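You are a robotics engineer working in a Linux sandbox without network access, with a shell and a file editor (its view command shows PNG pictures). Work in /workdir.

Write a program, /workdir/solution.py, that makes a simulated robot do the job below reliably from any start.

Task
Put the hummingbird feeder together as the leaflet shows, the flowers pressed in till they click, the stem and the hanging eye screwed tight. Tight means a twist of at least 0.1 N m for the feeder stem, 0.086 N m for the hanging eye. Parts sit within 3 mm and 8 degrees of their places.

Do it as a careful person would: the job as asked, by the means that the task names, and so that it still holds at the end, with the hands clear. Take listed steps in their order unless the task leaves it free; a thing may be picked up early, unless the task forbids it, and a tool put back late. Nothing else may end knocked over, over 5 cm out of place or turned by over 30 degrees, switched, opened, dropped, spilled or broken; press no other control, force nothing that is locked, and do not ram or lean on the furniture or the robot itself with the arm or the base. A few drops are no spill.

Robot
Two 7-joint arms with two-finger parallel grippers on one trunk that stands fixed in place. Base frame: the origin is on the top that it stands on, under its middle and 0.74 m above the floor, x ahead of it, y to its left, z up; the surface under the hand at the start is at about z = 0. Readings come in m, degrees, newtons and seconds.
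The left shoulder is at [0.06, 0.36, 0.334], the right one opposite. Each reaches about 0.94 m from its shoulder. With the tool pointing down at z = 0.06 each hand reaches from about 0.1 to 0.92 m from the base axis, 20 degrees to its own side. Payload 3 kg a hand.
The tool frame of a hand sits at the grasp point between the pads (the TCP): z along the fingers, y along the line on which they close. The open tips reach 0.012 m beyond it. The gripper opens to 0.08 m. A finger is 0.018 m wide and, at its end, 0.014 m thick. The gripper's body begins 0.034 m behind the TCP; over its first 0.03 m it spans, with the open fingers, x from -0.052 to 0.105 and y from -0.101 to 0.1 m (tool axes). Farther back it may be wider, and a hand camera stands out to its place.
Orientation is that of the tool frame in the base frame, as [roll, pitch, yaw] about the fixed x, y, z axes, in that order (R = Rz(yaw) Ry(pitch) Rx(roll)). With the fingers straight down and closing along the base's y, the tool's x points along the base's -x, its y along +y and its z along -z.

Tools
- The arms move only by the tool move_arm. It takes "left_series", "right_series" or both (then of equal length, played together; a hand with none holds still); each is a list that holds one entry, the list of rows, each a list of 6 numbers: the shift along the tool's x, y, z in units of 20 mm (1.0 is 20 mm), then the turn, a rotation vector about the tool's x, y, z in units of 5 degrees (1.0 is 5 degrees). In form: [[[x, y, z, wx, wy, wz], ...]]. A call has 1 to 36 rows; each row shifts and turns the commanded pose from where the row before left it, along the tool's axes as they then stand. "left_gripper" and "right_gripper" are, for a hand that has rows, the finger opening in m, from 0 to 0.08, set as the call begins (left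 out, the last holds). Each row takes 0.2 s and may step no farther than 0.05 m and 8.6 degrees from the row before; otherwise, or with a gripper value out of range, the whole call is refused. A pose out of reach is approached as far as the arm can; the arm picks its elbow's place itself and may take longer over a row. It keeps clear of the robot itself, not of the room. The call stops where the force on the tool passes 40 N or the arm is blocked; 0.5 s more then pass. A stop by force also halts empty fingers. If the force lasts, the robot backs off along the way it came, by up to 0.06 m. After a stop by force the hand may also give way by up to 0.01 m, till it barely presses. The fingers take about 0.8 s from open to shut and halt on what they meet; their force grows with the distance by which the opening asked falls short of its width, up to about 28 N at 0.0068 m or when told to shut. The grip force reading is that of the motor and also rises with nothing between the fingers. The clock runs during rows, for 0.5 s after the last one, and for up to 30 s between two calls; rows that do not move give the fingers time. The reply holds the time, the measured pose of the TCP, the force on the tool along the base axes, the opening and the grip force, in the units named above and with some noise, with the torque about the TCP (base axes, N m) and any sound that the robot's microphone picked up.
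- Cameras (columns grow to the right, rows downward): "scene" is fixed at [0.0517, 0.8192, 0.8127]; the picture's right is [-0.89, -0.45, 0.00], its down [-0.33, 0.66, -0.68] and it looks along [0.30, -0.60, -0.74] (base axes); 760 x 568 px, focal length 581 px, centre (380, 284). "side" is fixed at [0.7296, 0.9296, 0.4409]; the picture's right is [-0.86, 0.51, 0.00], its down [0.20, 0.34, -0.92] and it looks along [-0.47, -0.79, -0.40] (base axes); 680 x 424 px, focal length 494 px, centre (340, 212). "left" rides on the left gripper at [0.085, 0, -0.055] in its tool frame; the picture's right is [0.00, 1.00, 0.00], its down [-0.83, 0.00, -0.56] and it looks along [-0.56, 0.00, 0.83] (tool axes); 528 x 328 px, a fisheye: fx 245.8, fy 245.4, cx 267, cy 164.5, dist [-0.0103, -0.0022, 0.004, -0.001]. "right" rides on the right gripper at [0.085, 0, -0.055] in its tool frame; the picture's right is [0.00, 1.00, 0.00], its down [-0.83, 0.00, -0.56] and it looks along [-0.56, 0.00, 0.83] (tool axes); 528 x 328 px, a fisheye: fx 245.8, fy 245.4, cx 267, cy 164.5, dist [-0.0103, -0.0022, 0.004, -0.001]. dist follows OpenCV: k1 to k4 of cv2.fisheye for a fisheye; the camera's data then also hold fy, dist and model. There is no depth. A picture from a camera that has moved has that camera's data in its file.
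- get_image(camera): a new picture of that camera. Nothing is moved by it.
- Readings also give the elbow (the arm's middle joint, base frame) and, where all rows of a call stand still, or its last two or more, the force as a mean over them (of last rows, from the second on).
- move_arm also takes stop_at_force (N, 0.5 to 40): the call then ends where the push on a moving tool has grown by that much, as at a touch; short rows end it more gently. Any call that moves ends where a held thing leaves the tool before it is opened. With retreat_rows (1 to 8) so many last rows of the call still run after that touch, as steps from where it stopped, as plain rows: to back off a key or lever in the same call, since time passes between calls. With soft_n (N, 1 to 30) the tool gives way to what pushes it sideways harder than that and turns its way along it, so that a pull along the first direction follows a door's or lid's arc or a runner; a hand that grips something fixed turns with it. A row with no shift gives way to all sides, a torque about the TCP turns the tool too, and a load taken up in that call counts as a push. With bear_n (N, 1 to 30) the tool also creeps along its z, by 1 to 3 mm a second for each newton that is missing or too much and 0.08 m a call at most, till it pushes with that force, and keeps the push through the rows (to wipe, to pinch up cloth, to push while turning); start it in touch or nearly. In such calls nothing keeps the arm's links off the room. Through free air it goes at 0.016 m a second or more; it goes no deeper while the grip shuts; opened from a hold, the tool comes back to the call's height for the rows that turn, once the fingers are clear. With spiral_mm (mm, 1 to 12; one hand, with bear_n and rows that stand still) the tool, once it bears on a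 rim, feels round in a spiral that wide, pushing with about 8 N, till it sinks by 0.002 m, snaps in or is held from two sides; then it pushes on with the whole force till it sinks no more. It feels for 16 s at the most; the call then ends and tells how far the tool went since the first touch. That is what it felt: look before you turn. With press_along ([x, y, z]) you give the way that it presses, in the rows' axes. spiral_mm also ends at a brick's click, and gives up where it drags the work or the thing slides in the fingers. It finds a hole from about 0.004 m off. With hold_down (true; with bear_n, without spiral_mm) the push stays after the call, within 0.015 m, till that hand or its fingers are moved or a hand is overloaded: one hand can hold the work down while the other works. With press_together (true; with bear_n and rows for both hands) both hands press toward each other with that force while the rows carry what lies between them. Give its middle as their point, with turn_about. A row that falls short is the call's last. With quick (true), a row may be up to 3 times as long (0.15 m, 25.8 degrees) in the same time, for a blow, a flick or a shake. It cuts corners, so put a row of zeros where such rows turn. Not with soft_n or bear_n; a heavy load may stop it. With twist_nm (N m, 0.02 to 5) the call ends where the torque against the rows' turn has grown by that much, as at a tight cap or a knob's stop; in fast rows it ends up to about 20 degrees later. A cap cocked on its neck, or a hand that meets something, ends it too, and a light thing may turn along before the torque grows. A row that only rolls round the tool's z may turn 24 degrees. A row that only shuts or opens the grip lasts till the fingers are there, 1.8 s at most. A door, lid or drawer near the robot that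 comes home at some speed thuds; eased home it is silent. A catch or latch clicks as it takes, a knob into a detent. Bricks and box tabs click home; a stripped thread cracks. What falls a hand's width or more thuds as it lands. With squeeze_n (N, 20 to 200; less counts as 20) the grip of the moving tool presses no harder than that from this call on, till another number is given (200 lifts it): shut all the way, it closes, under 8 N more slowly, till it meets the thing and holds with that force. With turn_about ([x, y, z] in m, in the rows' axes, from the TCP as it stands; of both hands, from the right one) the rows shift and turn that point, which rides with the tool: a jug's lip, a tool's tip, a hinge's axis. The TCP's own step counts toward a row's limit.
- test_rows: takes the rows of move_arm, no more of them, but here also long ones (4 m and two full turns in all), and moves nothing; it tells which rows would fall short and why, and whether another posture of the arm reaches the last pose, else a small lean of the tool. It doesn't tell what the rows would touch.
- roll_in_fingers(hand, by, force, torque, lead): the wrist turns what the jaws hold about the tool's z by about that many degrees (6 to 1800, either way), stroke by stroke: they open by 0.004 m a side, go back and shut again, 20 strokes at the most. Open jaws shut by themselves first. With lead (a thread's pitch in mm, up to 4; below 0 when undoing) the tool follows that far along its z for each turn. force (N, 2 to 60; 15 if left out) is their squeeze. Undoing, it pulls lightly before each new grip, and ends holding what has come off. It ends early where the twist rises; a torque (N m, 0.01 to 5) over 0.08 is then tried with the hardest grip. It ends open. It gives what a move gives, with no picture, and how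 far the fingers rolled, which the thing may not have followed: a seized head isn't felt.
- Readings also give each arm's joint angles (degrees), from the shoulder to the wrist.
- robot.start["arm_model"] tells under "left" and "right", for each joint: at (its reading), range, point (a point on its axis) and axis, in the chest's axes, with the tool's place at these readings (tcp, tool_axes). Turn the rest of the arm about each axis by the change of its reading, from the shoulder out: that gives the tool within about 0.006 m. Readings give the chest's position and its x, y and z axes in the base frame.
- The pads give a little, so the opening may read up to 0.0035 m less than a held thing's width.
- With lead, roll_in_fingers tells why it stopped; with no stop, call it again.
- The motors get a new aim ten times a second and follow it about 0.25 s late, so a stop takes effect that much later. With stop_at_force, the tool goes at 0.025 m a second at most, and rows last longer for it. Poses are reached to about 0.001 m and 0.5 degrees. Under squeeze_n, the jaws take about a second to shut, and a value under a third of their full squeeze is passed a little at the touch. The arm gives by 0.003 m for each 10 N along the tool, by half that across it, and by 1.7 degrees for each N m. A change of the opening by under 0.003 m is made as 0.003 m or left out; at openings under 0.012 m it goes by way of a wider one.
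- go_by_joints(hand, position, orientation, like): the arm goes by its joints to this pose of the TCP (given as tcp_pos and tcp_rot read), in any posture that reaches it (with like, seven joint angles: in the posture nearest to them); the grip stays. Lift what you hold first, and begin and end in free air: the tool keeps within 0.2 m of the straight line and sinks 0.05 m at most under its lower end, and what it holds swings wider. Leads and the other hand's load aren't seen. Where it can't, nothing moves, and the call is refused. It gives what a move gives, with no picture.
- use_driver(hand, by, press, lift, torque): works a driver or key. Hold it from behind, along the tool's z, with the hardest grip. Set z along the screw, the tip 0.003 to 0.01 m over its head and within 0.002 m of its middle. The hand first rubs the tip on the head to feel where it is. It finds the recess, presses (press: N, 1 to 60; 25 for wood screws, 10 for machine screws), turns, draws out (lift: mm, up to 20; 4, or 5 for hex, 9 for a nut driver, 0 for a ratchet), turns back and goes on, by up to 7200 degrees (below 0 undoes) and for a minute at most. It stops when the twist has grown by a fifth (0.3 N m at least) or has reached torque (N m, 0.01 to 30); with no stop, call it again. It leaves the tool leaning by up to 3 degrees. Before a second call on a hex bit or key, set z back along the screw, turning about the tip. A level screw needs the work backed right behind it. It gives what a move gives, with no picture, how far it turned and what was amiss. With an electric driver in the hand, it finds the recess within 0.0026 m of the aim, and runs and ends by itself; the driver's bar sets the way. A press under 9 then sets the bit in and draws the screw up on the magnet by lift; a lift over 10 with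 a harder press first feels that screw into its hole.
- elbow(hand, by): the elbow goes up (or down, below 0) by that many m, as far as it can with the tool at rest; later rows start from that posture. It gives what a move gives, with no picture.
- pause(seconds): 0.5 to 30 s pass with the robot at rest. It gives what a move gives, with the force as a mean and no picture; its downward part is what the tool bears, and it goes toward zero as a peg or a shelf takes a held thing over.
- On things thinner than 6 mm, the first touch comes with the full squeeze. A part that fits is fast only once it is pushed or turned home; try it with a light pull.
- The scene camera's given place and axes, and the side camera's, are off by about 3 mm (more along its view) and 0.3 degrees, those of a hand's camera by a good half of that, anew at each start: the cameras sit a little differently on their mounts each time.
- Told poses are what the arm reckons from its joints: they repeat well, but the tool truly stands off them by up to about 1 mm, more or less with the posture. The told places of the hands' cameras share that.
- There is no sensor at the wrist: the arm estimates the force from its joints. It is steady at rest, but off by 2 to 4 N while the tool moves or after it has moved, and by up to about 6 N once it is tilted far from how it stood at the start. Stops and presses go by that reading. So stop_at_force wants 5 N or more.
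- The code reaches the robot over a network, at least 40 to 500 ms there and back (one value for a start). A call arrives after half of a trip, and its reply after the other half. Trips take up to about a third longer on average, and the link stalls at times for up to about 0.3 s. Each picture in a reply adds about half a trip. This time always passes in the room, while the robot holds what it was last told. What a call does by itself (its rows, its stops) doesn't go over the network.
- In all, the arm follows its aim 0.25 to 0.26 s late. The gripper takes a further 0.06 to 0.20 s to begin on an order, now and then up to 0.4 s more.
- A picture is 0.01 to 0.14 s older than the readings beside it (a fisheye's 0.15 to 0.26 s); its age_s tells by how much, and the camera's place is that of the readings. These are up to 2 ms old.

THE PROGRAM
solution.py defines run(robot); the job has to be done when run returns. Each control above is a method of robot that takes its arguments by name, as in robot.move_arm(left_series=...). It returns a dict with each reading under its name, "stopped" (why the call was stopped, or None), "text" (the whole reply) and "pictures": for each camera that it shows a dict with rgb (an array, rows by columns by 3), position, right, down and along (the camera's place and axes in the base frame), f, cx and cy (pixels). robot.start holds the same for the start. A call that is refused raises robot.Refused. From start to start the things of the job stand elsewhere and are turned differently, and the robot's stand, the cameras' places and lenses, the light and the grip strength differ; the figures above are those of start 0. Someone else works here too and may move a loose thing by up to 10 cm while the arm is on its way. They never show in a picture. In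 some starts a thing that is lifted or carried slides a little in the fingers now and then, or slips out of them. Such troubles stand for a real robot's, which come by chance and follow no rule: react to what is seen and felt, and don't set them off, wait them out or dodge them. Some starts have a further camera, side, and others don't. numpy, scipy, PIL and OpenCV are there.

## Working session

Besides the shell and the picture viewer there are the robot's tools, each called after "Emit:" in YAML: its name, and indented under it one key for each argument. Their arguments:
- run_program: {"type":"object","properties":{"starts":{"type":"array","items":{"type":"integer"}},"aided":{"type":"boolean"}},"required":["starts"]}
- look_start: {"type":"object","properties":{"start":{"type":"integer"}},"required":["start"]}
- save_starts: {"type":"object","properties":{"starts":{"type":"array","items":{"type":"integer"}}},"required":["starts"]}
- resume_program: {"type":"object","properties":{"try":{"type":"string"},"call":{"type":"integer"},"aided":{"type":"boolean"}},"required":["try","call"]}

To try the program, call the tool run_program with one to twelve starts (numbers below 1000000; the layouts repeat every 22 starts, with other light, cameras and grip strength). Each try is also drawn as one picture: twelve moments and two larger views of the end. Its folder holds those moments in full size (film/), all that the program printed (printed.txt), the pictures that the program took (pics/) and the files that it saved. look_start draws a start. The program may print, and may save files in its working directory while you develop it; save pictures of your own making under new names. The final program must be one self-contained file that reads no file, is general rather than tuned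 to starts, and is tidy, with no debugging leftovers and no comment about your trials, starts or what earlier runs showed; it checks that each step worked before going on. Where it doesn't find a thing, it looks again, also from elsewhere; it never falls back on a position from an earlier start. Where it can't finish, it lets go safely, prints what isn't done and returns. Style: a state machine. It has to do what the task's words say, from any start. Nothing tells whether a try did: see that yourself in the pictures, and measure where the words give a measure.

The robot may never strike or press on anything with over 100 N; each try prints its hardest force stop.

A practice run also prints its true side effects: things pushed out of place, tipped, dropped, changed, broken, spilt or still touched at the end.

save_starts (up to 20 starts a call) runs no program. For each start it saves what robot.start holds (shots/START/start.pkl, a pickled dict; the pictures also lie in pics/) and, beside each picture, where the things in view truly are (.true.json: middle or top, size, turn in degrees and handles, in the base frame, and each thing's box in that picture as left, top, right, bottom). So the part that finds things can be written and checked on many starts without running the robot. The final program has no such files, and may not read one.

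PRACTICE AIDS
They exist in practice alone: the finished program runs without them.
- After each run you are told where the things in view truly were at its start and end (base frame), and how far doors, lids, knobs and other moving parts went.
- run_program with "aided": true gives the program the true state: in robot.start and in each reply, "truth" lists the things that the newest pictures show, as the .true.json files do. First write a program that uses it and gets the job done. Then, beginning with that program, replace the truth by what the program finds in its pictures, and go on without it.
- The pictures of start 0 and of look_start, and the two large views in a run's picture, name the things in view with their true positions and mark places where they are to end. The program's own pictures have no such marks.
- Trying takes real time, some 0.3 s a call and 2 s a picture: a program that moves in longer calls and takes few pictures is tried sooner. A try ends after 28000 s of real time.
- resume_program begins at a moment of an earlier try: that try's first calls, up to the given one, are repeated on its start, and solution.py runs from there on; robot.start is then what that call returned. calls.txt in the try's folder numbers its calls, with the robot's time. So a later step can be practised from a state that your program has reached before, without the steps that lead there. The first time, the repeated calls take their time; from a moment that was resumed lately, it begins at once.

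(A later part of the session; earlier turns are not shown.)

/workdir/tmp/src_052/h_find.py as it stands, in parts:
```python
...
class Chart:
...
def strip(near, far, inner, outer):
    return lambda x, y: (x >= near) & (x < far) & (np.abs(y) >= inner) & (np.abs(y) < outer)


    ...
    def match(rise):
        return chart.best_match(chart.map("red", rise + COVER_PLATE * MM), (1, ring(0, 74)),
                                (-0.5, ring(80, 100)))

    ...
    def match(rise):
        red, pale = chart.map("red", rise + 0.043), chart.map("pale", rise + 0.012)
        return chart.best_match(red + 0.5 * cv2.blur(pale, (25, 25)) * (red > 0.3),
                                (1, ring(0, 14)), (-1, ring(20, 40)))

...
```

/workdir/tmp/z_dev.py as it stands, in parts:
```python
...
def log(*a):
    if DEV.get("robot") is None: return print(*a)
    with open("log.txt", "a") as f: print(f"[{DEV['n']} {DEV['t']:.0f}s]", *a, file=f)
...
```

```bash
cd /workdir; cat > tmp/t110.py <<'E'
import glob,re,os
for d in sorted(glob.glob('runs/0[345]*_start*')):
    if not os.path.exists(d+'/moves.txt') or d[5:8] in ('046','048','049'): continue
    L=[l for l in open(d+'/log.txt') if '  fit' not in l]
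    M={}
    for l in open(d+'/moves.txt'):
        p=l.split()
        if p and p[0].isdigit(): M[int(p[0])]=l
    for i,l in enumerate(L):
        if 'has left the fingers' in l:
            n=int(re.match(r'\[(\d+)',l)[1])
            k=next((k for k in range(n,n-6,-1) if k in M and 'left the tool' in M[k]),n)
            m=re.search(r'\[\s*([-\d.]+)\s+([-\d.]+)\s+([-\d.]+)\s*\]',M.get(k,''))
            nxt=next((x for x in L[i:] if 'INSPECT -> ' in x),'')
            print(d[5:],l.strip()[:70],'|',M.get(k,'').split()[1:2],m and m.groups(),'|',nxt.strip()[nxt.find('('):][:80])
E
python tmp/t110.py
```

```text
030_start0 [286 412s] FETCH SETBACK the feeder cover has left the fingers | ['move_arm'] ('221.9', '371.', '93.6') | ('feeder cover', array([0.24, 0.36, 0.01]), 'tilt 0') cpu 1
030_start0 [412 589s] FETCH SETBACK the feeding flower has left the fingers | ['move_arm'] ('424.5', '-6.9', '96.') | ('feeding flower', array([ 0.18, -0.18,  0.01]), 'tilt 180') cpu 3
030_start0 [1013 1500s] HAND_OVER SETBACK the hanging eye has left the fingers | ['go_by_joints'] ('570.2', '416.4', '108.9') | ('hanging eye', array([0.55, 0.35, 0.01]), 'tilt 91') cpu 1
030_start10 [765 1050s] FETCH SETBACK the feeder stem has left the fingers | ['move_arm'] ('445.2', '-370.', '201.8') | ('hanging eye', array([0.47, 0.  , 0.01]), 'tilt 90') cpu 1
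030_start11 [654 1012s] FETCH SETBACK the perch has left the fingers | ['move_arm'] ('561.9', '-574.9', '100.2') | ('perch', array([ 0.56, -0.56,  0.01]), 'tilt 36') cpu 1
030_start12 [307 535s] FETCH SETBACK the feeder stem has left the fingers | ['move_arm'] ('559.4', '-609.', '195.9') | ('perch', array([ 0.12, -0.46,  0.01]), 'tilt 36') cpu 1
031_start11 [370 626s] FETCH SETBACK the feeding flower has left the fingers | ['move_arm'] ('201.8', '-601.7', '88.5') | ('feeding flower', array([ 0.33, -0.54,  0.04]), 'tilt 37') cpu 2
031_start13 [143 200s] PUT_DOWN SETBACK the perch has left the fingers | ['go_by_joints'] ('527.8', '-108.4', '198.1') | ('perch', array([ 0.51, -0.16,  0.01]), 'tilt 35') cpu 1
031_start19 [80 114s] FETCH SETBACK the perch has left the fingers | ['move_arm'] ('99.8', '-198.7', '93.8') | ('perch', array([ 0.2 , -0.13,  0.01]), 'tilt 157') cpu 2
031_start19 [287 405s] PUT_DOWN SETBACK the perch has left the fingers | ['go_by_joints'] ('200.', '117.5', '102.7') | ('perch', array([0.2 , 0.1 , 0.01]), 'tilt 36') cpu 1
031_start19 [656 945s] RAKE SETBACK the feeder stem has left the fingers | ['go_by_joints'] ('317.', '-346.2', '196.6') | ('hanging eye', array([0.39, 0.48, 0.01]), 'tilt 92') cpu 2
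031_start9 [948 1407s] SURVEY SETBACK the hanging eye has left the fingers | ['go_by_joints'] ('347.6', '580.', '370.5') | 
033_start114 [743 1099s] ALIGN SETBACK the hanging eye has left the fingers | ['go_by_joints'] ('437.', '98.6', '340.1') | ('hanging eye', array([0.54, 0.1 , 0.01]), 'tilt 95') cpu 1
033_start131 [154 221s] FETCH SETBACK the perch has left the fingers | ['move_arm'] ('462.4', '-315.1', '97.9') | ('perch', array([ 0.46, -0.32,  0.01]), 'tilt 35') cpu 1
033_start131 [961 1374s] HAND_OVER SETBACK the hanging eye has left the fingers | ['go_by_joints'] ('367.9', '589.3', '92.8') | ('hanging eye', array([0.33, 0.6 , 0.01]), 'tilt 88') cpu 2
035_start220 [307 444s] SURVEY SETBACK the feeder cover has left the fingers | ['move_arm'] ('219.7', '370.6', '119.7') | ('feeder cover', array([0.24, 0.37, 0.01]), 'tilt 0') cpu 1
035_start220 [618 889s] FETCH SETBACK the feeder stem has left the fingers | ['move_arm'] ('559.9', '-310.8', '195.9') | ('hanging eye', array([0.51, 0.48, 0.01]), 'tilt 89') cpu 2
035_start220 [777 1138s] PUT_DOWN SETBACK the feeder stem has left the fingers | ['go_by_joints'] ('556.1', '-366.6', '285.8') | ('feeding flower', array([ 0.15, -0.26,  0.01]), 'tilt 34') cpu 2
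035_start220 [1172 1668s] HAND_OVER SETBACK the hanging eye has left the fingers | ['go_by_joints'] ('552.8', '384.9', '154.2') | ('hanging eye', array([0.61, 0.42, 0.01]), 'tilt 93') cpu 1
035_start231 [645 905s] FETCH SETBACK the feeder stem has left the fingers | ['move_arm'] ('408.4', '-467.8', '202.4') | ('feeder stem', array([ 0.38, -0.45,  0.04]), 'tilt 84') cpu 1
036_start313 [764 1057s] ALIGN SETBACK the ant moat has left the fingers | ['go_by_joints'] ('535.2', '361.3', '151.6') | ('ant moat', array([0.55, 0.42, 0.01]), 'tilt 0') cpu 1
036_start318 [100 182s] FETCH SETBACK the perch has left the fingers | ['move_arm'] ('202.6', '-465.5', '85.7') | ('perch', array([ 0.25, -0.56,  0.01]), 'tilt 35') cpu 2
040_start341 [910 1276s] FETCH SETBACK the hanging eye has left the fingers | ['move_arm'] ('458.7', '287.6', '86.1') | ('hanging eye', array([0.47, 0.27, 0.01]), 'tilt 88') cpu 1
040_start342 [200 312s] PUT_DOWN SETBACK the perch has left the fingers | ['move_arm'] ('187.2', '-477.2', '85.8') | ('perch', array([ 0.21, -0.51,  0.01]), 'tilt 157') cpu 3
040_start342 [1003 1450s] FETCH SETBACK the hanging eye has left the fingers | ['move_arm'] ('425.9', '159.5', '86.1') | ('hanging eye', array([0.43, 0.09, 0.01]), 'tilt 112') cpu 1
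043_start352 [319 453s] PUT_DOWN SETBACK the feeder cover has left the fingers | ['move_arm'] ('220.8', '371.5', '93.7') | ('feeder cover', array([0.25, 0.35, 0.01]), 'tilt 0') cpu 1
043_start352 [1010 1431s] ALIGN SETBACK the ant moat has left the fingers | ['go_by_joints'] ('348.7', '463.3', '137.8') | ('ant moat', array([0.35, 0.48, 0.03]), 'tilt 89') cpu 1
043_start362 [221 394s] ALIGN SETBACK the perch has left the fingers | ['go_by_joints'] ('290.8', '-582.1', '315.') | ('perch', array([ 0.21, -0.69,  0.01]), 'tilt 90') cpu 1
043_start362 [676 1186s] FETCH SETBACK the feeder stem has left the fingers | ['move_arm'] ('229.6', '180.2', '196.6') | ('feeder stem', array([0.23, 0.18, 0.04]), 'tilt 1') cpu 1
043_start364 [325 599s] FETCH SETBACK the feeder stem has left the fingers | ['move_arm'] ('559.6', '-669.', '196.1') | ('perch', array([ 0.12, -0.46,  0.01]), 'tilt 34') cpu 2
043_start364 [456 877s] PUT_DOWN SETBACK the feeder stem has left the fingers | ['go_by_joints'] ('560.9', '-637.6', '196.2') | ('perch', array([ 0.12, -0.46,  0.01]), 'tilt 37') cpu 2
043_start365 [388 543s] PUT_DOWN SETBACK the feeding flower has left the fingers | ['go_by_joints'] ('396.9', '-76.9', '95.7') | ('feeding flower', array([ 0.2 , -0.32,  0.01]), 'tilt 0') cpu 2
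043_start365 [547 794s] HAND_OVER SETBACK the feeding flower has left the fingers | ['go_by_joints'] ('455.8', '19.6', '136.4') | ('feeding flower', array([ 0.43, -0.01,  0.01]), 'tilt 36') cpu 2
043_start365 [696 1015s] FETCH SETBACK the feeder stem has left the fingers | ['move_arm'] ('431.9', '-240.2', '202.5') | ('feeder stem', array([ 0.43, -0.24,  0.05]), 'tilt 1') cpu 1
043_start374 [281 400s] PUT_DOWN SETBACK the feeder cover has left the fingers | ['go_by_joints'] ('220.6', '370.7', '93.9') | ('feeder cover', array([0.23, 0.36, 0.01]), 'tilt 0') cpu 1
043_start374 [980 1442s] HAND_OVER SETBACK the hanging eye has left the fingers | ['go_by_joints'] ('567.4', '309.7', '155.9') | ('hanging eye', array([0.5 , 0.35, 0.01]), 'tilt 89') cpu 1
043_start374 [1023 1512s] PUT_DOWN SETBACK the hanging eye has left the fingers | ['go_by_joints'] ('448.3', '63.2', '175.8') | ('hanging eye', array([ 0.34, -0.02,  0.01]), 'tilt 113') cpu 1
044_start385 [121 182s] FETCH SETBACK the perch has left the fingers | ['move_arm'] ('476.4', '-426.3', '85.4') | ('perch', array([ 0.24, -0.5 ,  0.03]), 'tilt 4') cpu 4
044_start390 [413 686s] INSERT SETBACK the feeding flower has left the fingers | ['move_arm'] ('286.6', '131.4', '56.') | ('feeding flower', array([0.28, 0.1 , 0.05]), 'tilt 161') cpu 3
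045_start374 [753 1110s] ALIGN SETBACK the rain guard has left the fingers | ['go_by_joints'] ('342.5', '179.6', '272.8') | ('rain guard', array([0.39, 0.25, 0.04]), 'tilt 0') cpu 1
050_start431 [147 262s] HAND_OVER SETBACK the perch has left the fingers | ['go_by_joints'] ('547.8', '-174.7', '261.5') | ('perch', array([ 0.53, -0.09,  0.01]), 'tilt 35') cpu 1
050_start431 [218 390s] ALIGN SETBACK the perch has left the fingers | ['go_by_joints'] ('435.9', '113.6', '123.') | ('perch', array([ 0.32, -0.46,  0.01]), 'tilt 90') cpu 2
050_start431 [412 768s] ALIGN SETBACK the feeder cover has left the fingers | ['go_by_joints'] ('254.4', '159.8', '139.6') | ('feeder cover', array([0.28, 0.19, 0.03]), 'tilt 20') cpu 1
050_start431 [1072 1916s] PUT_DOWN SETBACK the hanging eye has left the fingers | ['go_by_joints'] ('438.5', '128.9', '86.3') | ('hanging eye', array([0.4 , 0.14, 0.01]), 'tilt 111') cpu 1
050_start432 [180 323s] FETCH SETBACK the perch has left the fingers | ['move_arm'] ('398.4', '-604.7', '106.3') | ('perch', array([ 0.41, -0.67,  0.01]), 'tilt 91') cpu 1
050_start432 [448 800s] PUT_DOWN SETBACK the feeding flower has left the fingers | ['go_by_joints'] ('480.9', '-89.6', '146.9') | ('feeding flower', array([ 0.49, -0.2 ,  0.01]), 'tilt 123') cpu 2
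050_start432 [492 889s] FETCH SETBACK the feeding flower has left the fingers | ['move_arm'] ('495.1', '-206.4', '24.5') | ('hanging eye', array([0.19, 0.33, 0.01]), 'tilt 89') cpu 3
052_start460 [530 854s] INSERT SETBACK the feeding flower has left the fingers | ['move_arm'] ('234.2', '217.', '57.') | ('feeding flower', array([0.24, 0.19, 0.05]), 'tilt 36') cpu 4
052_start460 [999 1565s] HAND_OVER SETBACK the hanging eye has left the fingers | ['go_by_joints'] ('626.', '391.7', '223.3') | 
052_start463 [236 363s] ALIGN SETBACK the perch has left the fingers | ['go_by_joints'] ('493.6', '-35.3', '171.8') | ('perch', array([ 0.5 , -0.04,  0.01]), 'tilt 157') cpu 1
```

```bash
cd /workdir; cat src/e_room.py; cat src/b_kin.py
```

```text
# --------------------------------------------------------------------------------------------
# The room: what stands where, and how much space the robot has
# --------------------------------------------------------------------------------------------

WIDE_OPEN = 0.08
HORIZON = 0.05

FOOT = Shape("pale", [Solid([(x, s * y, z) for s in (-1, 1) for x, y, z in (
    (72, 30, 0), (50, 62, 0), (0, 85, 0), (-110, 97, 0), (-155, 70, 0), (-155, 70, 15),
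    (-110, 97, 15), (-110, 60, 85), (72, 25, 60), (40, 60, 60), (0, 75, 60), (55, 22, 142),
    (22, 55, 142), (-22, 55, 142), (-55, 22, 142))])], spacing=50)
MAST = Shape("dark", [lathe([(52, 0), (52, 48)], 12), box((-90, 55), (-35, 35), (48, 105)),
                      Solid(np.concatenate([circle(20, 100, 8), circle(20, 900, 8, (-148, 0))]))],
             spacing=50)
FIXTURES = [(MAST, np.eye(4)), *((FOOT, shift(SHOULDER[0], y)) for y in (-0.36, 0.36))]

# Balls (x, y, z, radius in mm) that cover each link of the right arm, in the link's frame.
LINK_BALLS = [
    [(0, 0, -170, 60), (0, 0, -120, 62), (0, -30, -55, 62), (0, -70, 0, 62), (0, -20, 0, 62)],
    [(0, 0, 30, 62), (0, 0, 70, 62), (0, -60, 30, 60), (0, -120, 0, 62), (0, -170, 0, 62)],
    [(0, 0, -100, 62), (20, 10, -50, 58), (82, 60, 0, 56), (82, 20, 0, 56)],
    [(0, 0, 20, 56), (0, 0, 60, 56), (-45, 30, 30, 56), (-82, 60, 0, 58), (-82, 100, 0, 60)],
    [(0, 0, -220, 60), (0, 50, -180, 50), (0, 80, -140, 36), (0, 85, -105, 36), (0, 88, -65, 38),
     (0, 72, 0, 58), (0, 45, 0, 58)],
    [(0, 0, 0, 52), (45, 0, 0, 50), (88, 30, 0, 52), (88, -10, 0, 50)],
    [(0, 0, 70, 50), (0, 58, 82, 32), (0, -58, 82, 32)]]
BALL_LINK = np.repeat(np.arange(7), [len(balls) for balls in LINK_BALLS])
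ARM_BALLS = {"right": np.concatenate(LINK_BALLS) * MM}
ARM_BALLS["left"] = ARM_BALLS["right"] @ MIRROR

PALM_BODY = Shape("pale", [Solid([(s * x, t * y, z) for s in (-1, 1) for t in (-1, 1) for x, y, z in
                                  ((20, 98, -34), (23, 102, -40), (31, 102, -100))])], spacing=50)
PALM = Shape("pale", [
    *PALM_BODY.solids, box((-54, -25), (-17, 17), (-82, -44)), box((75, 112), (-17, 17), (-85, -47)),
    Solid([(x, y, z) for y in (-8, 8) for x, z in ((28, -98), (28, -80), (80, -78), (80, -60))]),
    lathe([(45, -150), (45, -100)], 12)], spacing=9)
PALM_BALLS = np.array([*((0, y, -54, 28) for y in range(-80, 81, 20)),
                       *((0, y, -78, 36) for y in range(-72, 73, 24)),
                       (-38, 0, -63, 28), (93, 0, -66, 30), (52, 0, -80, 17)]) * MM
FINGER = Shape("dark", [
    box((-9, 9), (0, 14), (-7, 12)),
    Solid([(x, y, z) for x in (-10, 10) for y, z in ((3, -7), (16, -7), (3, -34), (27, -34))])],
    spacing=3.5)
FINGER_SHADOW = Shape("dark", [Solid([(x, y, z) for x in (-11, 12) for y, z in (
    (-0.3, -36), (-0.3, 12.5), (15, 12.5), (29, -36))])], spacing=50)
FINGER_BALLS = np.array([(0, 7, 2, 14), (0, 13, -20, 18)]) * MM

# The robot itself keeps these balls of a hand this far from the axes of its shoulders.
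GUARDED_BALLS = np.array([(0, -74, -52, 34), (0, 74, -52, 34), (86, 0, -71, 29), (0, 0, -64, 58),
                          (0, -24, -2, 22), (0, 24, -2, 22)]) * MM
SHOULDER_BERTH = 0.102
# What a hand holds meets the arm this far from those axes, although there is nothing to be seen.
SLEEVE = 0.1


def finger_poses(opening):
    return [turn(2, a) @ shift(y=opening / 2) for a in (0, 180)]


def hand_shapes(T, opening):
    return [(PALM, T), *((FINGER, T @ F) for F in finger_poses(opening))]


def as_balls(points, radius):
    return np.column_stack([points, np.full(len(points), radius)])


def carried(T, balls):
    """The balls where this pose, or each of a stack of poses, puts them."""
    centres = apply(T, balls[:, :3])
    return np.concatenate([centres, np.broadcast_to(balls[:, 3:], centres.shape[:-1] + (1,))], -1)


@lru_cache
def hand_skin(opening):
    """Points all over the hand; those of the palm carry a margin."""
    return np.concatenate([as_balls(PALM.cloud, 3 * MM),
                           *(as_balls(apply(F, FINGER.cloud), 0) for F in finger_poses(opening))])


def robot_balls(hand, joints, opening, load=None):
    """The balls of the arm, and those of the hand with its load (shape, pose in the tool)."""
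    frames = link_frames(hand, joints)
    arm = [carried(frames[..., link, :, :], ARM_BALLS[hand][BALL_LINK == link])
           for link in range(7)]
    balls = [PALM_BALLS, *(carried(F, FINGER_BALLS) for F in finger_poses(opening))]
    if load:
        balls.append(as_balls(apply(load[1], thinned(load[0].cloud, 0.02)), 8 * MM))
    return np.concatenate(arm, axis=-2), carried(frames[..., 7, :, :], np.concatenate(balls))


def ball_gap(a, b):
    """The least gap between two sets of balls."""
    square_sum = (np.sum(a[..., :3] ** 2, axis=-1)[..., :, None]
                  + np.sum(b[..., :3] ** 2, axis=-1)[..., None, :])
    apart = np.sqrt(np.maximum(square_sum - 2 * a[..., :3] @ np.swapaxes(b[..., :3], -1, -2), 0))
    return (apart - a[..., :, None, 3] - b[..., None, :, 3]).min(axis=(-1, -2))


def shape_gap(balls, obstacles):
    """The least gap between the balls and any of the (shape, pose) pairs, up to the horizon."""
    centres, radii = balls[..., :3].reshape(-1, 3), balls[..., 3].reshape(-1)
    gap = np.full(len(radii), HORIZON)
    low, high = centres.min(axis=0), centres.max(axis=0)
    reach = HORIZON + radii.max()
    for shape, T in obstacles:
        corners = apply(T, shape.corners)
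        start, end = corners.min(axis=0) - reach, corners.max(axis=0) + reach
        if (start < high).all() and (end > low).all():
            near = np.flatnonzero(((centres > start) & (centres < end)).all(axis=1))
            if len(near):
                gap[near] = np.minimum(
                    gap[near], shape.distance(apply(inv(T), centres[near])) - radii[near])
    return gap.reshape(balls.shape[:-1]).min(axis=-1)


def shoulder_gap(T):
    """How much nearer to a shoulder's axis the robot would let the tool come."""
    x, y, z, radius = np.moveaxis(carried(T, GUARDED_BALLS), -1, 0)
    offsets = [x - SHOULDER[0], np.abs(y) + SHOULDER[1], np.maximum(z - 0.25, 0)]
    return (np.linalg.norm(offsets, axis=0) - radius).min(axis=-1) - SHOULDER_BERTH


def sleeve_gap(balls):
    """How much nearer to a shoulder's axis the middles of these balls can come."""
    return np.hypot(balls[..., 0] - SHOULDER[0],
                    np.abs(balls[..., 1]) + SHOULDER[1]).min(axis=-1) - SLEEVE


class Space:
    """The obstacles that one arm has to keep clear of."""

    def __init__(self, hand, obstacles, wall, other_arm, other_hand):
        self.hand, self.obstacles, self.wall = hand, list(obstacles), wall
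        self.other_arm, self.other_hand = other_arm, list(other_hand)

    def room_gap(self, balls, more=()):
        level = np.minimum(balls[..., 2], self.wall - balls[..., 0]) - balls[..., 3]
        return np.minimum(level.min(axis=-1),
                          shape_gap(balls, FIXTURES + self.obstacles + self.other_hand + list(more)))

    def hand_gap(self, poses, opening, more=()):
        """The space round the hand itself, to about a millimetre."""
        return self.room_gap(carried(np.asarray(poses), hand_skin(opening)), more)

    def arm_gap(self, joints, opening, load=None, whole=True):
        """The space round the arm, roughly; unless whole, the hand may come close to things."""
        arm, hand = robot_balls(self.hand, joints, opening, load)
        moving, forearm = arm[..., BALL_LINK >= 2, :], arm[..., BALL_LINK >= 4, :]
        both = np.concatenate([moving, hand], axis=-2)
        gaps = [self.room_gap(both) if whole else self.room_gap(moving) - 0.01,
                ball_gap(both, self.other_arm) - 0.01,
                ball_gap(hand, arm[..., BALL_LINK <= 4, :]),
                ball_gap(forearm, arm[..., BALL_LINK <= 1, :]) + 0.008,
                shoulder_gap(tool_pose(self.hand, joints)) + 0.004]
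        if load:
            gaps.append(sleeve_gap(hand[..., len(PALM_BALLS) + 2 * len(FINGER_BALLS):, :]) + 0.004)
        return np.min(gaps, axis=0)

    def crowding(self, joints):
        """A cost for postures that bring the arm near the other one."""
        arm, hand = robot_balls(self.hand, joints, WIDE_OPEN)
        return 12 * np.maximum(0.12 - ball_gap(np.concatenate([arm, hand], axis=-2),
                                               self.other_arm), 0)


# --------------------------------------------------------------------------------------------
# Arm kinematics (joint angles as they are read, in degrees; the left arm mirrors the right)
# --------------------------------------------------------------------------------------------

SHOULDER = np.array([0.06, -0.36, 0.334])
UPPER_ARM, ELBOW_OFFSET, FOREARM, WRIST_OFFSET, WRIST_TO_TCP = 0.316, 0.0825, 0.384, 0.088, 0.207
JOINT_RANGE = np.array([[-164, 164], [-99, 99], [-164, 164], [6, 174], [-164, 164], [-33, 179],
                        [-209, 119]], float)
JOINT_SIGN = np.array([1, 1, 1, -1, 1, -1, 1.0])
JOINT_ZERO = np.array([0, 0, 0, 0, 0, 180, 0.0])
LINKS = [pose(SHOULDER), turn(0, -90), turn(0, 90) @ shift(z=UPPER_ARM),
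         shift(ELBOW_OFFSET) @ turn(0, 90), shift(-ELBOW_OFFSET) @ turn(0, -90) @ shift(z=FOREARM),
         turn(0, 90), shift(WRIST_OFFSET) @ turn(0, 90)]
FLANGE = shift(z=WRIST_TO_TCP) @ turn(2, 180)
MIRROR = np.diag([1.0, -1.0, 1.0, 1.0])


def sided(hand, T):
    return MIRROR @ T @ MIRROR if hand == "left" else T


def link_frames(hand, joints):
    """The frames of the seven links and of the tool, shape (..., 8, 4, 4)."""
    q = np.asarray(joints, float) * JOINT_SIGN + JOINT_ZERO
    T, frames = np.eye(4), []
    for i, link in enumerate(LINKS):
        T = T @ link @ turn(2, q[..., i])
        frames.append(T)
    frames.append(T @ FLANGE)
    return sided(hand, np.stack(frames, axis=-3))


def tool_pose(hand, joints):
    return link_frames(hand, joints)[..., 7, :, :]


def postures(hand, T, margin=4.0, step=4.0):
    """All the joint angles that put the tool at T, sampled along the last joint."""
    T = sided(hand, T)
    q7 = np.arange(JOINT_RANGE[6, 0] + margin, JOINT_RANGE[6, 1] - margin, step)
    wrist = T @ inv(FLANGE) @ turn(2, -q7) @ inv(LINKS[6])
    v = apply(inv(wrist), SHOULDER[None])[:, 0]
    upper, lower = np.hypot(UPPER_ARM, ELBOW_OFFSET), np.hypot(FOREARM, ELBOW_OFFSET)
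    cosine = (upper ** 2 + lower ** 2 - np.sum(v * v, axis=1)) / (2 * upper * lower)
    q4 = (np.arccos(np.clip(cosine, -1, 1)) - np.pi - np.arctan2(ELBOW_OFFSET, UPPER_ARM)
          - np.arctan2(ELBOW_OFFSET, FOREARM))
    ux = ELBOW_OFFSET * (1 - np.cos(q4)) - UPPER_ARM * np.sin(q4)
    uy = ELBOW_OFFSET * np.sin(q4) - UPPER_ARM * np.cos(q4) - FOREARM
    ok = np.tile((np.abs(cosine) < 1) & (np.abs(v[:, 2]) < np.abs(ux)), 2)
    q5 = np.arcsin(np.clip(v[:, 2] / ux, -1, 1))
    q5 = np.concatenate([q5, np.pi - q5])[ok]
    q7, q4, ux, uy, v, wrist = (np.concatenate([a, a])[ok] for a in (q7, q4, ux, uy, v, wrist))
    q6 = np.arctan2(uy, ux * np.cos(q5)) - np.arctan2(v[:, 1], v[:, 0])
    q4, q5, q6 = np.degrees([q4, q5, q6])
    R = wrist @ inv(LINKS[3] @ turn(2, q4) @ LINKS[4] @ turn(2, q5) @ LINKS[5] @ turn(2, q6))
    found = []
    for s in (1, -1):
        q1 = np.degrees(np.arctan2(s * R[:, 1, 2], s * R[:, 0, 2]))
        q2 = s * np.degrees(np.arccos(np.clip(R[:, 2, 2], -1, 1)))
        q3 = np.degrees(np.arctan2(s * R[:, 2, 1], -s * R[:, 2, 0]))
        found.append(np.stack([q1, q2, q3, -q4, wrap(q5), wrap(180 - q6), q7], axis=1))
    found = np.concatenate(found)
    found = found[joint_margin(found) > margin]
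    return found[elbow_is_up(found)]


def elbow_is_up(joints):
    """Whether the elbow stands well above the line from the shoulder to the wrist."""
    points = link_frames("right", joints)[..., :3, 3] - SHOULDER
    elbow, line = points[..., 3, :], unit(points[..., 5, :])
    return unit(elbow - line * np.sum(elbow * line, axis=-1, keepdims=True))[..., 2] > 0.55


def joint_margin(joints):
    return np.minimum(joints - JOINT_RANGE[:, 0], JOINT_RANGE[:, 1] - joints).min(axis=-1)


def jacobian(hand, frames):
    """Tool shift (m) and turn (radians) for a radian of each joint."""
    axes = frames[..., :7, :3, 2] * (JOINT_SIGN * (-1 if hand == "left" else 1))[:, None]
    levers = frames[..., 7:, :3, 3] - frames[..., :7, :3, 3]
    return np.swapaxes(np.concatenate([np.cross(axes, levers), axes], axis=-1), -1, -2)


def follow(hand, joints, poses):
    """The joint angles with which the arm tracks these tool poses; None where it cannot."""
    track = []
    q = np.array(joints, float)
    for T in poses:
        for _ in range(6):
            frames = link_frames(hand, q)
            error = np.concatenate([T[:3, 3] - frames[7, :3, 3],
                                    rotvec(T[:3, :3] @ frames[7, :3, :3].T)])
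            if np.abs(error).max() < 2e-4:
                break
            J = jacobian(hand, frames)
            q = q + np.degrees(J.T @ np.linalg.solve(J @ J.T + 1e-5 * np.eye(6), error))
        else:
            return None
        if joint_margin(q) < 1.5 or np.abs(q - (track[-1] if track else joints)).max() > 20:
            return None
        track.append(q)
    return np.array(track)
```

```bash
cd /workdir; cat src/a_head.py; cat src/i_world.py; cat tmp/build.sh; cat tmp/dry.py
```

```text
"""Assembles the hummingbird feeder of the leaflet with two arms and their hand cameras."""
import copy
import re
from contextlib import suppress
from enum import Enum, auto
from functools import lru_cache
from itertools import product

import cv2
import numpy as np
from scipy import ndimage
from scipy.linalg import block_diag
from scipy.spatial import ConvexHull
from scipy.spatial.transform import Rotation

HANDS = ("left", "right")
OTHER = {"left": "right", "right": "left"}
UP = np.array([0.0, 0.0, 1.0])
MM = 0.001


class Setback(Exception):
    """A step did not work out; the state machine decides what to try next."""


class NoWay(Setback):
    """An arm did not get to the posture that was planned; the state can plan again."""


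# --------------------------------------------------------------------------------------------
# Poses (4 x 4 matrices; metres and degrees)
# --------------------------------------------------------------------------------------------

def unit(v):
    v = np.asarray(v, float)
    return v / np.maximum(np.linalg.norm(v, axis=-1, keepdims=True), 1e-12)


def pose(position=(0, 0, 0), rotation=np.eye(3)):
    T = np.eye(4)
    T[:3, :3] = rotation
    T[:3, 3] = position
    return T


def shift(x=0.0, y=0.0, z=0.0):
    return pose((x, y, z))


def turn(axis, degrees):
    """Turn about x, y or z (0, 1, 2); an array of angles gives a stack of poses."""
    a = np.radians(degrees)
    T = np.zeros(np.shape(a) + (4, 4))
    i, j = (axis + 1) % 3, (axis + 2) % 3
    T[..., axis, axis] = T[..., 3, 3] = 1.0
    T[..., i, i] = T[..., j, j] = np.cos(a)
    T[..., j, i] = np.sin(a)
    T[..., i, j] = -np.sin(a)
    return T


def inv(T):
    out = np.zeros_like(T)
    out[..., :3, :3] = np.swapaxes(T[..., :3, :3], -1, -2)
    out[..., :3, 3] = -np.einsum("...ij,...j->...i", out[..., :3, :3], T[..., :3, 3])
    out[..., 3, 3] = 1.0
    return out


def apply(T, points):
    return np.asarray(points, float) @ np.swapaxes(T[..., :3, :3], -1, -2) + (
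        T[:3, 3] if T.ndim == 2 else T[..., None, :3, 3])


def moved(T, by):
    """The pose shifted along the base axes."""
    return pose(by) @ T


def wound(T, axis, degrees):
    """The pose turned clockwise about the vertical through a point."""
    return pose(axis) @ turn(2, -degrees) @ pose(-axis) @ T


def nudge(step):
    """The pose of a small step: three shifts, then a rotation vector in radians."""
    return pose(step[:3], Rotation.from_rotvec(step[3:6]).as_matrix())


def rotvec(R):
    return Rotation.from_matrix(R).as_rotvec()


def roll_pitch_yaw(T):
    yaw = heading(T[:3, 0])
    R = turn(2, -yaw) @ T
    return [heading((R[1, 1], -R[1, 2])), heading((R[0, 0], -R[2, 0])), yaw]


def angle(a, b):
    return np.degrees(np.arccos(np.clip(np.sum(unit(a) * unit(b), axis=-1), -1, 1)))


def gap_between(A, B):
    """Distance (m) and angle (degrees) between two poses."""
    return (np.linalg.norm(A[:3, 3] - B[:3, 3]),
            np.degrees(np.linalg.norm(rotvec(A[:3, :3].T @ B[:3, :3]))))


def blend(A, B, share):
    R = A[:3, :3] @ Rotation.from_rotvec(share * rotvec(A[:3, :3].T @ B[:3, :3])).as_matrix()
    return pose(A[:3, 3] + share * (B[:3, 3] - A[:3, 3]), R)


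def heading(v):
    return np.degrees(np.arctan2(v[1], v[0]))


def wrap(degrees, period=360.0):
    return (degrees + period / 2) % period - period / 2


def frame(position, z, y):
    """The pose with this z axis and a y axis as near to y as can be."""
    z = unit(z)
    x = unit(np.cross(y, z))
    return pose(position, np.stack([x, np.cross(z, x), z], axis=1))


DOWN = turn(1, 180.0)


# --------------------------------------------------------------------------------------------
# What is known about the table
# --------------------------------------------------------------------------------------------

SMALL_PARTS = {"red": ((PERCHES,), 30 * MM), "brass": ((FLOWERS, EYES), 21 * MM),
               "green": ((BEADS, MOATS), 34 * MM)}
LUMP = Shape("dark", [lathe([(30, -12), (30, 28)], 10)], spacing=20)
UNSEEN = Shape("dark", [box((130, 800), (-1000, 1000), (0, 160)), Solid(
    [(x, y, z) for y in (-1000, 1000) for x, z in ((520, 0), (640, 270), (800, 270), (800, 0))])],
    spacing=300)
NEXT_TABLE = Shape("dark", [box((-300, 900), (0, 600), (0, 250))], spacing=300)
RAIL = Shape("dark", [box((0, 200), (-1200, 1200), (170, 1200))], spacing=600)


class Thing:
    """A part at a pose, or, unless posed, just a patch of colour that may be one of some kinds.
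    A part on a thread is not fast till it is tight; it has so many degrees yet to turn."""

    def __init__(self, kinds, T, posed=True):
        self.kinds, self.T, self.posed = kinds, T, posed
        self.fast, self.to_turn = True, 0.0

    @property
    def part(self):
        return self.kinds[0]

    @property
    def centre(self):
        return apply(self.T, self.part.shape.middle) if self.posed else self.T[:3, 3]

    @property
    def small(self):
        return self.part not in (COVERS, GUARDS, STEMS)

    def body(self):
        return self.part.shape if self.posed else LUMP, self.T

    def distance(self, point):
        return self.body()[0].distance(apply(inv(self.T), [point]))[0]


class World:
    """The table's bounds, the poses of the leaflet, the block and the basin, the loose parts and
    the seated ones, and the loose part that is stuck where no hand can take it, while room is
    being made for it."""

    def __init__(self):
        self.leaflet = self.block = self.basin = None
        self.ends, self.edge = None, 0.73
        self.loose, self.seated, self.clicked_ports = [], [], []
        self.stuck = None

    @property
    def wall(self):
        """The porch's wall stands a little behind the table; its rail juts out over the gap."""
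        return self.edge + 0.03

    def count(self, part):
        return sum(thing.part is part and thing.fast for thing in self.seated)

    def steps_left(self):
        return [step for step in STEPS if self.count(step.part) < len(step.places)]

    def wanted(self, kinds):
        return tuple(part for part in kinds if any(step.part is part for step in self.steps_left()))

    def base(self, step):
        """The pose of what the part of this step goes on."""
        return next(T for shape, T in self.feeder() if shape is step.base)

    def feeder(self):
        return [(BASIN, self.basin)] + [thing.body() for thing in self.seated]

    def handle(self):
        """The part by which the whole feeder can be moved."""
        return next((thing for part in (MOATS, STEMS, COVERS) for thing in self.seated
                     if thing.part is part), Thing((BASINS,), self.basin))

    def free_places(self, step):
        taken = [thing.T[:3, 3] for thing in self.seated if thing.part is step.part]
        return [place for place in step.places if all(
            np.linalg.norm(apply(self.base(step), place[:3, 3]) - p) > 0.02 for p in taken)]

    def seat(self, thing, step):
        """Counts the loose thing as seated if it lies in one of the step's free places; a flower
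        only in a port where it was heard to click."""
        places = [place for place in self.free_places(step) if step.part is not FLOWERS
                  or any(gap_between(place, port)[0] < MM for port in self.clicked_ports)]
        for place, spin in product(places, step.spins):
            seat = self.base(step) @ place @ spin
            off = inv(seat) @ thing.T
            if step.spins is ANY_SPIN:
                seat = seat @ turn(2, heading(off[:, 0]))
            apart = apply(thing.T, step.part.shape.middle) - apply(seat, step.part.shape.middle)
            if np.linalg.norm(apart) < 3 * MM and gap_between(seat, thing.T)[1] < 8:
                thing.T = seat
                self.loose.remove(thing)
                self.seated.append(thing)
                return True
        return False

    def over_basin(self, xy):
        return np.linalg.norm(xy - self.basin[:2, 3], axis=-1) < 0.076

    def known(self, without=()):
        """The (shape, pose) of everything whose pose is known. The basin counts as solid unless
        what is left out lies in it."""
        hollow = not self.count(COVERS) and any(
            thing in without and thing.small and self.over_basin(thing.centre[:2])
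            for thing in self.loose)
        fixed = [(LEAFLET, self.leaflet), (BLOCK, self.block),
                 (HOLLOW_BASIN if hollow else BASIN, self.basin)]
        return [(shape, T) for shape, T in fixed if T is not None and shape not in without] + [
            thing.body() for thing in self.seated + self.loose
            if thing.posed and thing not in without]

    def obstacles(self, without=()):
        found = self.known(without) + [thing.body() for thing in self.loose
                                       if not thing.posed and thing not in without]
        if self.ends is None:
            return found + [(UNSEEN, np.eye(4))]
        if any(shape is HOLLOW_BASIN for shape, _ in found):
            found.append((BASIN_BOTTOM, self.basin))
        return found + [(NEXT_TABLE, shift(y=self.ends[0] - 0.7)),
                        (NEXT_TABLE, shift(y=self.ends[1] + 0.1)), (RAIL, shift(self.edge))]

    def ground(self, xy):
        """The height of what a loose part lies on at these places."""
        points = np.concatenate([xy, np.full(np.shape(xy)[:-1] + (1,), 0.01)], axis=-1)
        z = np.zeros(points.shape[:-1])
        if self.block is not None:
            z[BLOCK.distance(apply(inv(self.block), points)) < 0] = BLOCK_TOP * MM
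        z[self.over_basin(xy)] = (BASIN_RIM + COVER_PLATE if self.count(COVERS) else BASIN_FLOOR) * MM
        return z

    def move_feeder(self, D, point):
        """Moves the basin and all that is seated on it as D moves that point of the feeder; it
        stays level and on the table."""
        former = self.basin
        self.basin = moved(wound(former, point, -heading(D[:, 0])), apply(D, point) - point)
        self.basin[2, 3] = np.clip(self.basin[2, 3], -MM, MM)
        for thing in self.seated:
            thing.T = self.basin @ inv(former) @ thing.T

    def chart(self, views, colour=None, without=(), **region):
        """A chart of the robot's own table, without the leaflet and the known things of a colour."""
        hidden = [(shape, T) for shape, T in self.known(without)
                  if shape.colour == colour or shape is LEAFLET]
        roof = [thing.body() for thing in self.seated if thing.part is GUARDS and colour]
        chart = Chart(views, hidden + roof, **region)
        chart.valid = (chart.xy[..., 1] > self.ends[0]) & (chart.xy[..., 1] < self.ends[1])
        for shape, T in hidden:
            if shape in (LEAFLET, BLOCK, COVER):
                chart.valid &= ~chart.covered(shape, T, T[2, 3] + 2 * MM, 8 * MM)
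        return chart

    def survey(self, views):
        """Finds everything anew in views of the whole table."""
        self.loose, self.leaflet, self.block = [], None, None
        self.ends = table_ends(Chart(views))
        chart = self.chart(views)
        self.leaflet, self.block = (fit.T if fit else None
                                    for fit in (find_leaflet(chart), find_block(chart)))
        self.edge = far_edge(chart)
        if self.leaflet is not None:
            behind = self.leaflet[0, 3] + LEAFLET_DEPTH * MM
            self.edge = np.clip(self.edge, behind, behind + 0.07)
        chart = self.chart(views)
        self.locate_feeder(chart)
        self.look_into_seat(views)
        used = [thing.part for thing in self.seated + self.loose]
        if COVERS not in used:
            self.add(COVERS, find_cover(chart))
        if GUARDS not in used:
            self.add(GUARDS, find_guard(self.chart(views, "red"), self.known()))
        if all(thing.fast for thing in self.seated):
            for thing in self.lost_perches(views):
                self.seated.remove(thing)
        if STEMS not in used:
            chart = self.chart(views, "brass")
            self.add(STEMS, find_standing_stem(chart, self.ground, self.known())
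                     or find_lying_stem(chart, self.ground, self.known()))
        self.restock(views)

    def add(self, part, fit):
        if fit:
            self.loose.append(Thing((part,), fit.T))

    def look_into_seat(self, views):
        """The next part may have slipped from the fingers right onto the stem."""
        for step in self.steps_left()[:1]:
            if step.base is STEM:
                fit = best_fit(step.part.shape, [self.base(step) @ step.places[0]], views,
                               self.known(), (2, 2, 3, 2, 2, 2))
                if fit.support > 0.55:
                    self.add(step.part, fit)
                    self.seat(self.loose[-1], step)

    def locate_feeder(self, chart):
        T = None if self.count(COVERS) else find_basin(chart)
        if T is None and len(self.seated) > 2:
            T = find_covered_basin(chart)
        if T is None:
            raise Setback("the basin is not to be seen")
        if self.basin is None:
            self.basin = frame(T[:3, 3], UP, T[:3, 1])
        self.move_feeder(self.feeder_motion(T), self.basin[:3, 3])
        if self.count(COVERS):
            self.follow_feeder(chart.views)

    def feeder_motion(self, T):
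        """How the basin has moved if it is seen at this pose. It looks the same after a quarter
        turn, and is likelier to have been taken along clockwise than the other way."""
        likely = self.basin @ turn(2, -20)
        return min(T @ QUARTERS, key=lambda T: gap_between(T, likely)[1]) @ inv(self.basin)

    def follow_feeder(self, views):
        """Corrects the pose of the feeder by its cover and perches; tells by how many degrees it
        has turned clockwise."""
        blockers = [body for body in self.known() if body[0] not in (BASIN, COVER, PERCH)]
        for spins in ((0, 6, 12), range(0, 90, 6)):
            fit = best_fit(COVER_AND_PERCHES, [self.basin @ turn(2, -a) for a in spins], views,
                           blockers)
            if fit.support > 0.55:
                break
        if fit.support < 0.3:
            raise Setback("the feeder cannot be made out")
        D = self.feeder_motion(fit.T)
        self.move_feeder(D, apply(self.basin, COVER_AND_PERCHES.middle))
        return -heading(D[:, 0])

    def lost_perches(self, views):
        """The seated perches that these views do not show in their sockets, unless the cover or
        the guard lies over them."""
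        discs = [thing.centre for thing in self.loose if thing.part in (COVERS, GUARDS)]
        bare = [thing for thing in self.seated if thing.part is PERCHES
                and all(np.linalg.norm(disc - thing.centre) > 0.095 for disc in discs)]
        return [thing for thing in bare if best_fit(
            PERCH, [thing.T], views, self.known([thing]), (2, 2, 1, 2, 2, 3)).support < 0.4]

    def restock(self, views, middle=None, radius=0.13):
        """Lists the patches of colour that no known thing explains, all over the table or round
        a point, and strikes off the small things that are plainly gone."""
        region = {} if middle is None else dict(low=middle[:2] - radius - 0.04,
                                                high=middle[:2] + radius + 0.04)

        def within(point):
            return middle is None or np.linalg.norm((point - middle)[:2]) < radius

        for thing in self.loose:
            thing.kinds = self.wanted(thing.kinds) or thing.kinds
        for colour, (kinds, size) in SMALL_PARTS.items():
            kinds = self.wanted(kinds)
            if not kinds:
                continue
            small = [thing for thing in self.loose if thing.part in kinds and within(thing.centre)]
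            chart = self.chart(views, colour, small, **region)
            z = self.ground(chart.xy) + 0.012
            image = chart.map(colour, z, 3)
            for thing in small:
                if chart.area(image, thing.centre, 0.7 * size) < 25 and all(
                        view.seen(thing.centre[None], self.known([thing]))[0] for view in views):
                    self.loose.remove(thing)
            listed = [thing for thing in self.loose if thing.part in kinds]
            for spot in filter(within, chart.spots(image, z, size)):
                if all(np.linalg.norm((thing.centre - spot)[:2]) > size for thing in listed):
                    self.loose.append(Thing(kinds, pose(spot), posed=False))
                    continue
                thing = min(listed, key=lambda thing: np.linalg.norm((thing.centre - spot)[:2]))
                if not thing.posed:
                    thing.T = pose(spot)

    def identify(self, thing, views):
        """Finds out what the thing is and how it lies; tells whether the views show that. Unless
        they show it well, it may still be of its other kinds."""
        blockers = self.known([thing])
        ground = float(self.ground(thing.centre[:2]))
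        fits = [find_pose(part, thing.centre, views, blockers, ground, [thing.T][:thing.posed])
                for part in thing.kinds]
        fit, part = max(zip(fits, thing.kinds), key=lambda pair: pair[0].score * pair[0].support)
        if fit.support < (0.4 if fit.purities.mean() > 0.3 else 0.7):
            return False
        sure = fit.support > 0.6 and fit.purities.mean() > 0.5
        thing.kinds = (part, *(other for other in thing.kinds if other is not part and not sure))
        thing.T, thing.posed = self.rested(part, fit.T), True
        self.loose = [other for other in self.loose
                      if other.posed or thing.small or thing.distance(other.centre) > 0.01]
        return True

    def rested(self, part, T):
        """The pose, made level and set on the ground if it is nearly so."""
        about = pose(part.shape.middle)
        if part is BEADS and T[2, 2] < 0:
            T = T @ about @ FLIP @ inv(about)
        if angle(T[:3, 2], UP * np.sign(T[2, 2])) < {PERCHES: 0, STEMS: 0, BEADS: 15}.get(part, 5):
            T = frame(apply(T, part.shape.middle), UP * np.sign(T[2, 2]), T[:3, 1]) @ inv(about)
        corners = apply(T, part.shape.corners)
        lowest = corners[np.argmin(corners[:, 2])]
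        drop = lowest[2] - self.ground(lowest[:2])
        return moved(T, -UP * drop) if abs(drop) < 3 * MM else T
#!/bin/bash
# usage: build.sh [extra files] -> solution.py ; SNAP="try call" embeds the state saved at that call
cd /workdir; cat src/[a-y]_*.py "$@" > solution.py
if [ -n "$SNAP" ]; then python - $SNAP >> solution.py <<'PY'
import sys,pickle,zlib,base64
f=open(f'/workdir/runs/{sys.argv[1]}/events.pkl','rb'); got=None
try:
    while True:
        n,tag,b=pickle.load(f)
        if n==int(sys.argv[2]) and tag.startswith('state') and (len(sys.argv)<4 or sys.argv[3] in tag) and got is None: got=(tag,b)
except EOFError: pass
print('SNAP =',(int(sys.argv[2]),base64.b64encode(zlib.compress(got[1])).decode())); print(got[0],file=sys.stderr)
PY
fi
python -m py_compile solution.py && wc -l solution.py
"""dry.py FIRST LAST [v] : the real state machine on made-up layouts, kinematic robot, no vision"""
exec(open('/workdir/tmp/lib.py').read()); exec(open('/workdir/tmp/worlds.py').read())
import copy,types
Arms.call=_call; Arms.play=_play; Job.stroke=_stroke
BASE={n:world(n) for n in range(22)}; TS={}
def dsh(p): return min(np.linalg.norm(p[:2]-shoulder(h)) for h in HANDS)
def clear_of(w,t): return shape_gap(as_balls(apply(t.T,thinned(t.part.shape.cloud,0.004)),0),FIXTURES+w.known([t]))
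def layout(seed):
    rs=np.random.default_rng(seed)
    while True:
        n=rs.integers(22); b=BASE[n]; w=World(); D=shift(rs.uniform(-0.03,0.03),rs.uniform(-0.2,0.2))
        w.basin,w.block,w.leaflet=D@b.basin,D@b.block,D@b.leaflet; w.ends=tuple(np.add(b.ends,D[1,3])); w.edge=b.edge+D[0,3]
        w.basin=w.basin@turn(2,rs.uniform(-20,20))
        w.loose=[Thing(t.kinds,D@t.T) for t in b.loose]
        if not -0.53<w.block[1,3]<-0.08 or w.ends[0]>-0.46 or w.ends[1]<0.45: continue
        if dsh(w.basin[:,3])<0.21 or np.linalg.norm(w.basin[:2,3])<0.21: continue
        if shape_gap(as_balls([(*shoulder(h),0.01) for h in HANDS],0.13),[(BLOCK,w.block)])<0: continue
        if shape_gap(as_balls(apply(w.basin,thinned(BASIN.cloud,0.005)),0),[(BLOCK,w.block)])<0.004: continue
        ok=True
        for t in w.loose:
            def fine(): return dsh(t.centre)>(0.116 if t.small else 0.158) and np.linalg.norm(t.centre[:2])>(0.135 if t.small else 0.2) and t.centre[0]>0.06 and sleeve_gap(apply(t.T,t.part.shape.cloud))>-0.01-0.02*(not t.small) and np.linalg.norm(t.centre[:2]-w.basin[:2,3])>0.12
            free=t.small and clear_of(w,t)>0.004; T0=t.T
            for k in range(30 if free else 0):
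                t.T=moved(wound(T0,t.centre*0+apply(T0,t.part.shape.middle),rs.uniform(0,360)),(*rs.normal(0,0.035,2),0))
                if fine() and clear_of(w,t)>0.004: break
            else:
                t.T=T0; ok&=bool(fine())
        if ok: return w,n,D[1,3]
class Eye:
    def __init__(s,T): s.eye=T[:3,3]
class Dry(Fake):
    def test_rows(s,**k):
        h=next(h for h in HANDS if h+'_series' in k); P=s.poses(h,k)
        for i in range(len(P)):
            if follow(h,s.q[h],P[:i+1]) is None: return dict(s.reply(),text=f'fall short: row {i+1}')
        return s.reply()
    def poses(s,h,k):
        T=G.job.arms.aim[h]; P=[]; assert len(k[h+'_series'][0])<=36
        for r in k[h+'_series'][0]:
            r=np.array(r); T=T@nudge(np.r_[r[:3]*0.02,np.radians(r[3:]*5)]); P.append(T)
        return P
    def move_arm(s,**k):
        h=next(h for h in HANDS if h+'_series' in k); P=s.poses(h,k); text=''
        for T in P:
            tr=follow(h,s.q[h],between(tool_pose(h,s.q[h]),T,0.015,8))
            if tr is None: text='out of reach'; G.notes.append('short@'+G.job.state.name); break
            s.q[h]=tr[-1]
        if h+'_gripper' in k: s.gap[h]=k[h+'_gripper'] or s.width[h]
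        return dict(s.reply(heard='snap' if G.job.state is State.INSERT else ''),text=text)
G=types.SimpleNamespace()
def refine(fits,views,*a,**k):
    for f in fits: f.supports=np.full(len(views),0.3 if G.job.state is State.START_THREAD else 0.9); f.counts=np.full(len(views),100); f.support=f.supports.mean()
    return fits[0]
calibrate_camera=lambda *a:CAMERA_MOUNT
Rig.look=lambda s,h:Eye(s.arms.tool(h)@s.arms.mount[h])
def best_fit(shape,guesses,views,*a,**k): return refine([Fit(shape,guesses[0],FLAT)],views)
def rest(part,T,rs):
    """a way the part may come to lie"""
    c=apply(T,part.shape.middle); tilt=angle(T[:3,2],UP)
    if part is PERCHES: R=[turn(1,36),turn(1,36),turn(1,36),turn(1,-25)@turn(0,90),turn(1,23)@turn(0,180)][rs.integers(5)]
    elif part is FLOWERS: R=np.eye(4) if tilt<20 else FLIP if tilt>160 else turn(1,[52,123,180,0][rs.integers(4)])
    elif part is EYES: R=np.eye(4) if tilt<15 else turn(0,90)
    else: R=np.eye(4) if tilt<60 else FLIP
    T=pose(c)@turn(2,rs.uniform(0,360))@R@pose(-part.shape.middle)
    return moved(T,-UP*(apply(T,part.shape.corners)[:,2].min()-float(G.job.world.ground(c[:2]))))
def blur(t):
    if t.small and t.posed:
        t.true,t.real=t.T,t.part; c=t.centre; t.kinds=next(k for k,_ in SMALL_PARTS.values() if t.part in k); t.T,t.posed=pose(c),False
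def survey(s,views):
    s.ends=G.ends
    for t in s.loose: blur(t); t.kinds=s.wanted(t.kinds) or t.kinds
def identify(s,t,views):
    if not t.posed: t.kinds,t.T,t.posed=(t.real,),t.true,True
    return True
World.survey=survey; World.identify=identify; World.restock=lambda *a:None; World.lost_perches=lambda *a:[]
World.follow_feeder=lambda *a:5; World.locate_feeder=lambda *a:None; World.chart=lambda *a:None
def width(name):
    inner=globals()[name]
    def f(*a):
        p=inner(*a)
        if p and sys._getframe(1).f_code.co_name!='plan_fetch': G.job.arms.robot.width[p.hand]=p.grip.width
        return p
    globals()[name]=f
for nm in ('plan_fetch','plan_meeting','plan_turning','plan_slide'): width(nm)
def wrap_state(name):
    inner=getattr(Job,name)
    def m(s):
        stuck=s.world.stuck; was=stuck and (stuck.T if stuck.posed else stuck.true); c0=stuck and stuck.centre.copy(); load=s.hand and s.load
        G.count[name]=G.count.get(name,0)+1
        if G.verbose: G.snaps.append((name,dumps(s)))
        try: nxt=inner(s)
        except Exception as e:
            G.notes.append(f'{name}:{str(e)[:50]}')
            if G.verbose: print(len(G.snaps)-1,name,'SETBACK',e,'' if isinstance(e,Setback) else traceback.format_exc())
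            raise
        if name=='rake' and not stuck.posed and np.linalg.norm(stuck.centre-c0)>1e-4:
            stuck.real=stuck.part; T=moved(was,stuck.centre-c0)
            for k in range(20):
                stuck.true=moved(wound(T,stuck.centre,G.rs.normal(0,20)),(*G.rs.normal(0,0.008,2),0))
                if clear_of(s.world,Thing((stuck.real,),stuck.true))>-1 and shape_gap(as_balls(apply(stuck.true,stuck.real.shape.cloud),0),s.world.known([stuck]))>0: break
        if name=='put_down' and load.thing.small:
            t=load.thing; t.real=t.part; R=G.last[:3,:3]@load.T[:3,:3]; t.true=rest(t.part,pose(t.centre,R)@pose(-t.part.shape.middle),G.rs)
        if G.verbose: print(len(G.snaps)-1,name,'->',nxt.name,s.hand,(s.thing.part.name,s.thing.centre.round(3),int(angle(s.thing.T[:3,2],UP))) if name=='inspect' else '')
        return nxt
    setattr(Job,name,m)
_let=Arms.grip
def _grip(s,h,o): G.last=s.tool(h); return _let(s,h,o)
Arms.grip=_grip
for s in State:
    if hasattr(Job,s.name.lower()): wrap_state(s.name.lower())
START=start(0)
def dry(seed,verbose=False,change=None):
    w,n,dy=layout(seed)
    if change: change(w)
    G.verbose,G.snaps,G.notes,G.count,G.rs,G.ends=verbose,[],[],{},np.random.default_rng(seed),w.ends
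    robot=DEV['robot']=Dry(START); robot.start=START
    job=G.job=Job(robot); job.world=job.rig.world=w; w.ends=None; G.w0=[(t.part.name,t.centre.copy()) for t in w.loose]
    c=time.process_time(); out=io.StringIO()
    import contextlib
    with contextlib.redirect_stdout(sys.stdout if verbose else out): job.run()
    notes={}
    for x in G.notes: notes[x]=notes.get(x,0)+1
    left=w.steps_left()
    print(seed,'L%d dy%+.2f'%(n,dy),'OK' if not left else 'FAIL '+left[0].part.name+' '+str([(t.centre[:2]*1000).astype(int).tolist() for t in w.loose if left[0].part in t.kinds]),'cpu %.0f'%(time.process_time()-c),{k:v for k,v in G.count.items() if k in('make_room','rake','slide_feeder','put_down','recover')},notes,flush=True)
    if verbose: pickle.dump(G.snaps,open(f'/workdir/tmp/dry_{seed}.pkl','wb'))
    return job
if __name__=='__main__' and len(sys.argv)>2:
    for seed in range(int(sys.argv[1]),int(sys.argv[2])+1): dry(seed,len(sys.argv)>3)
```

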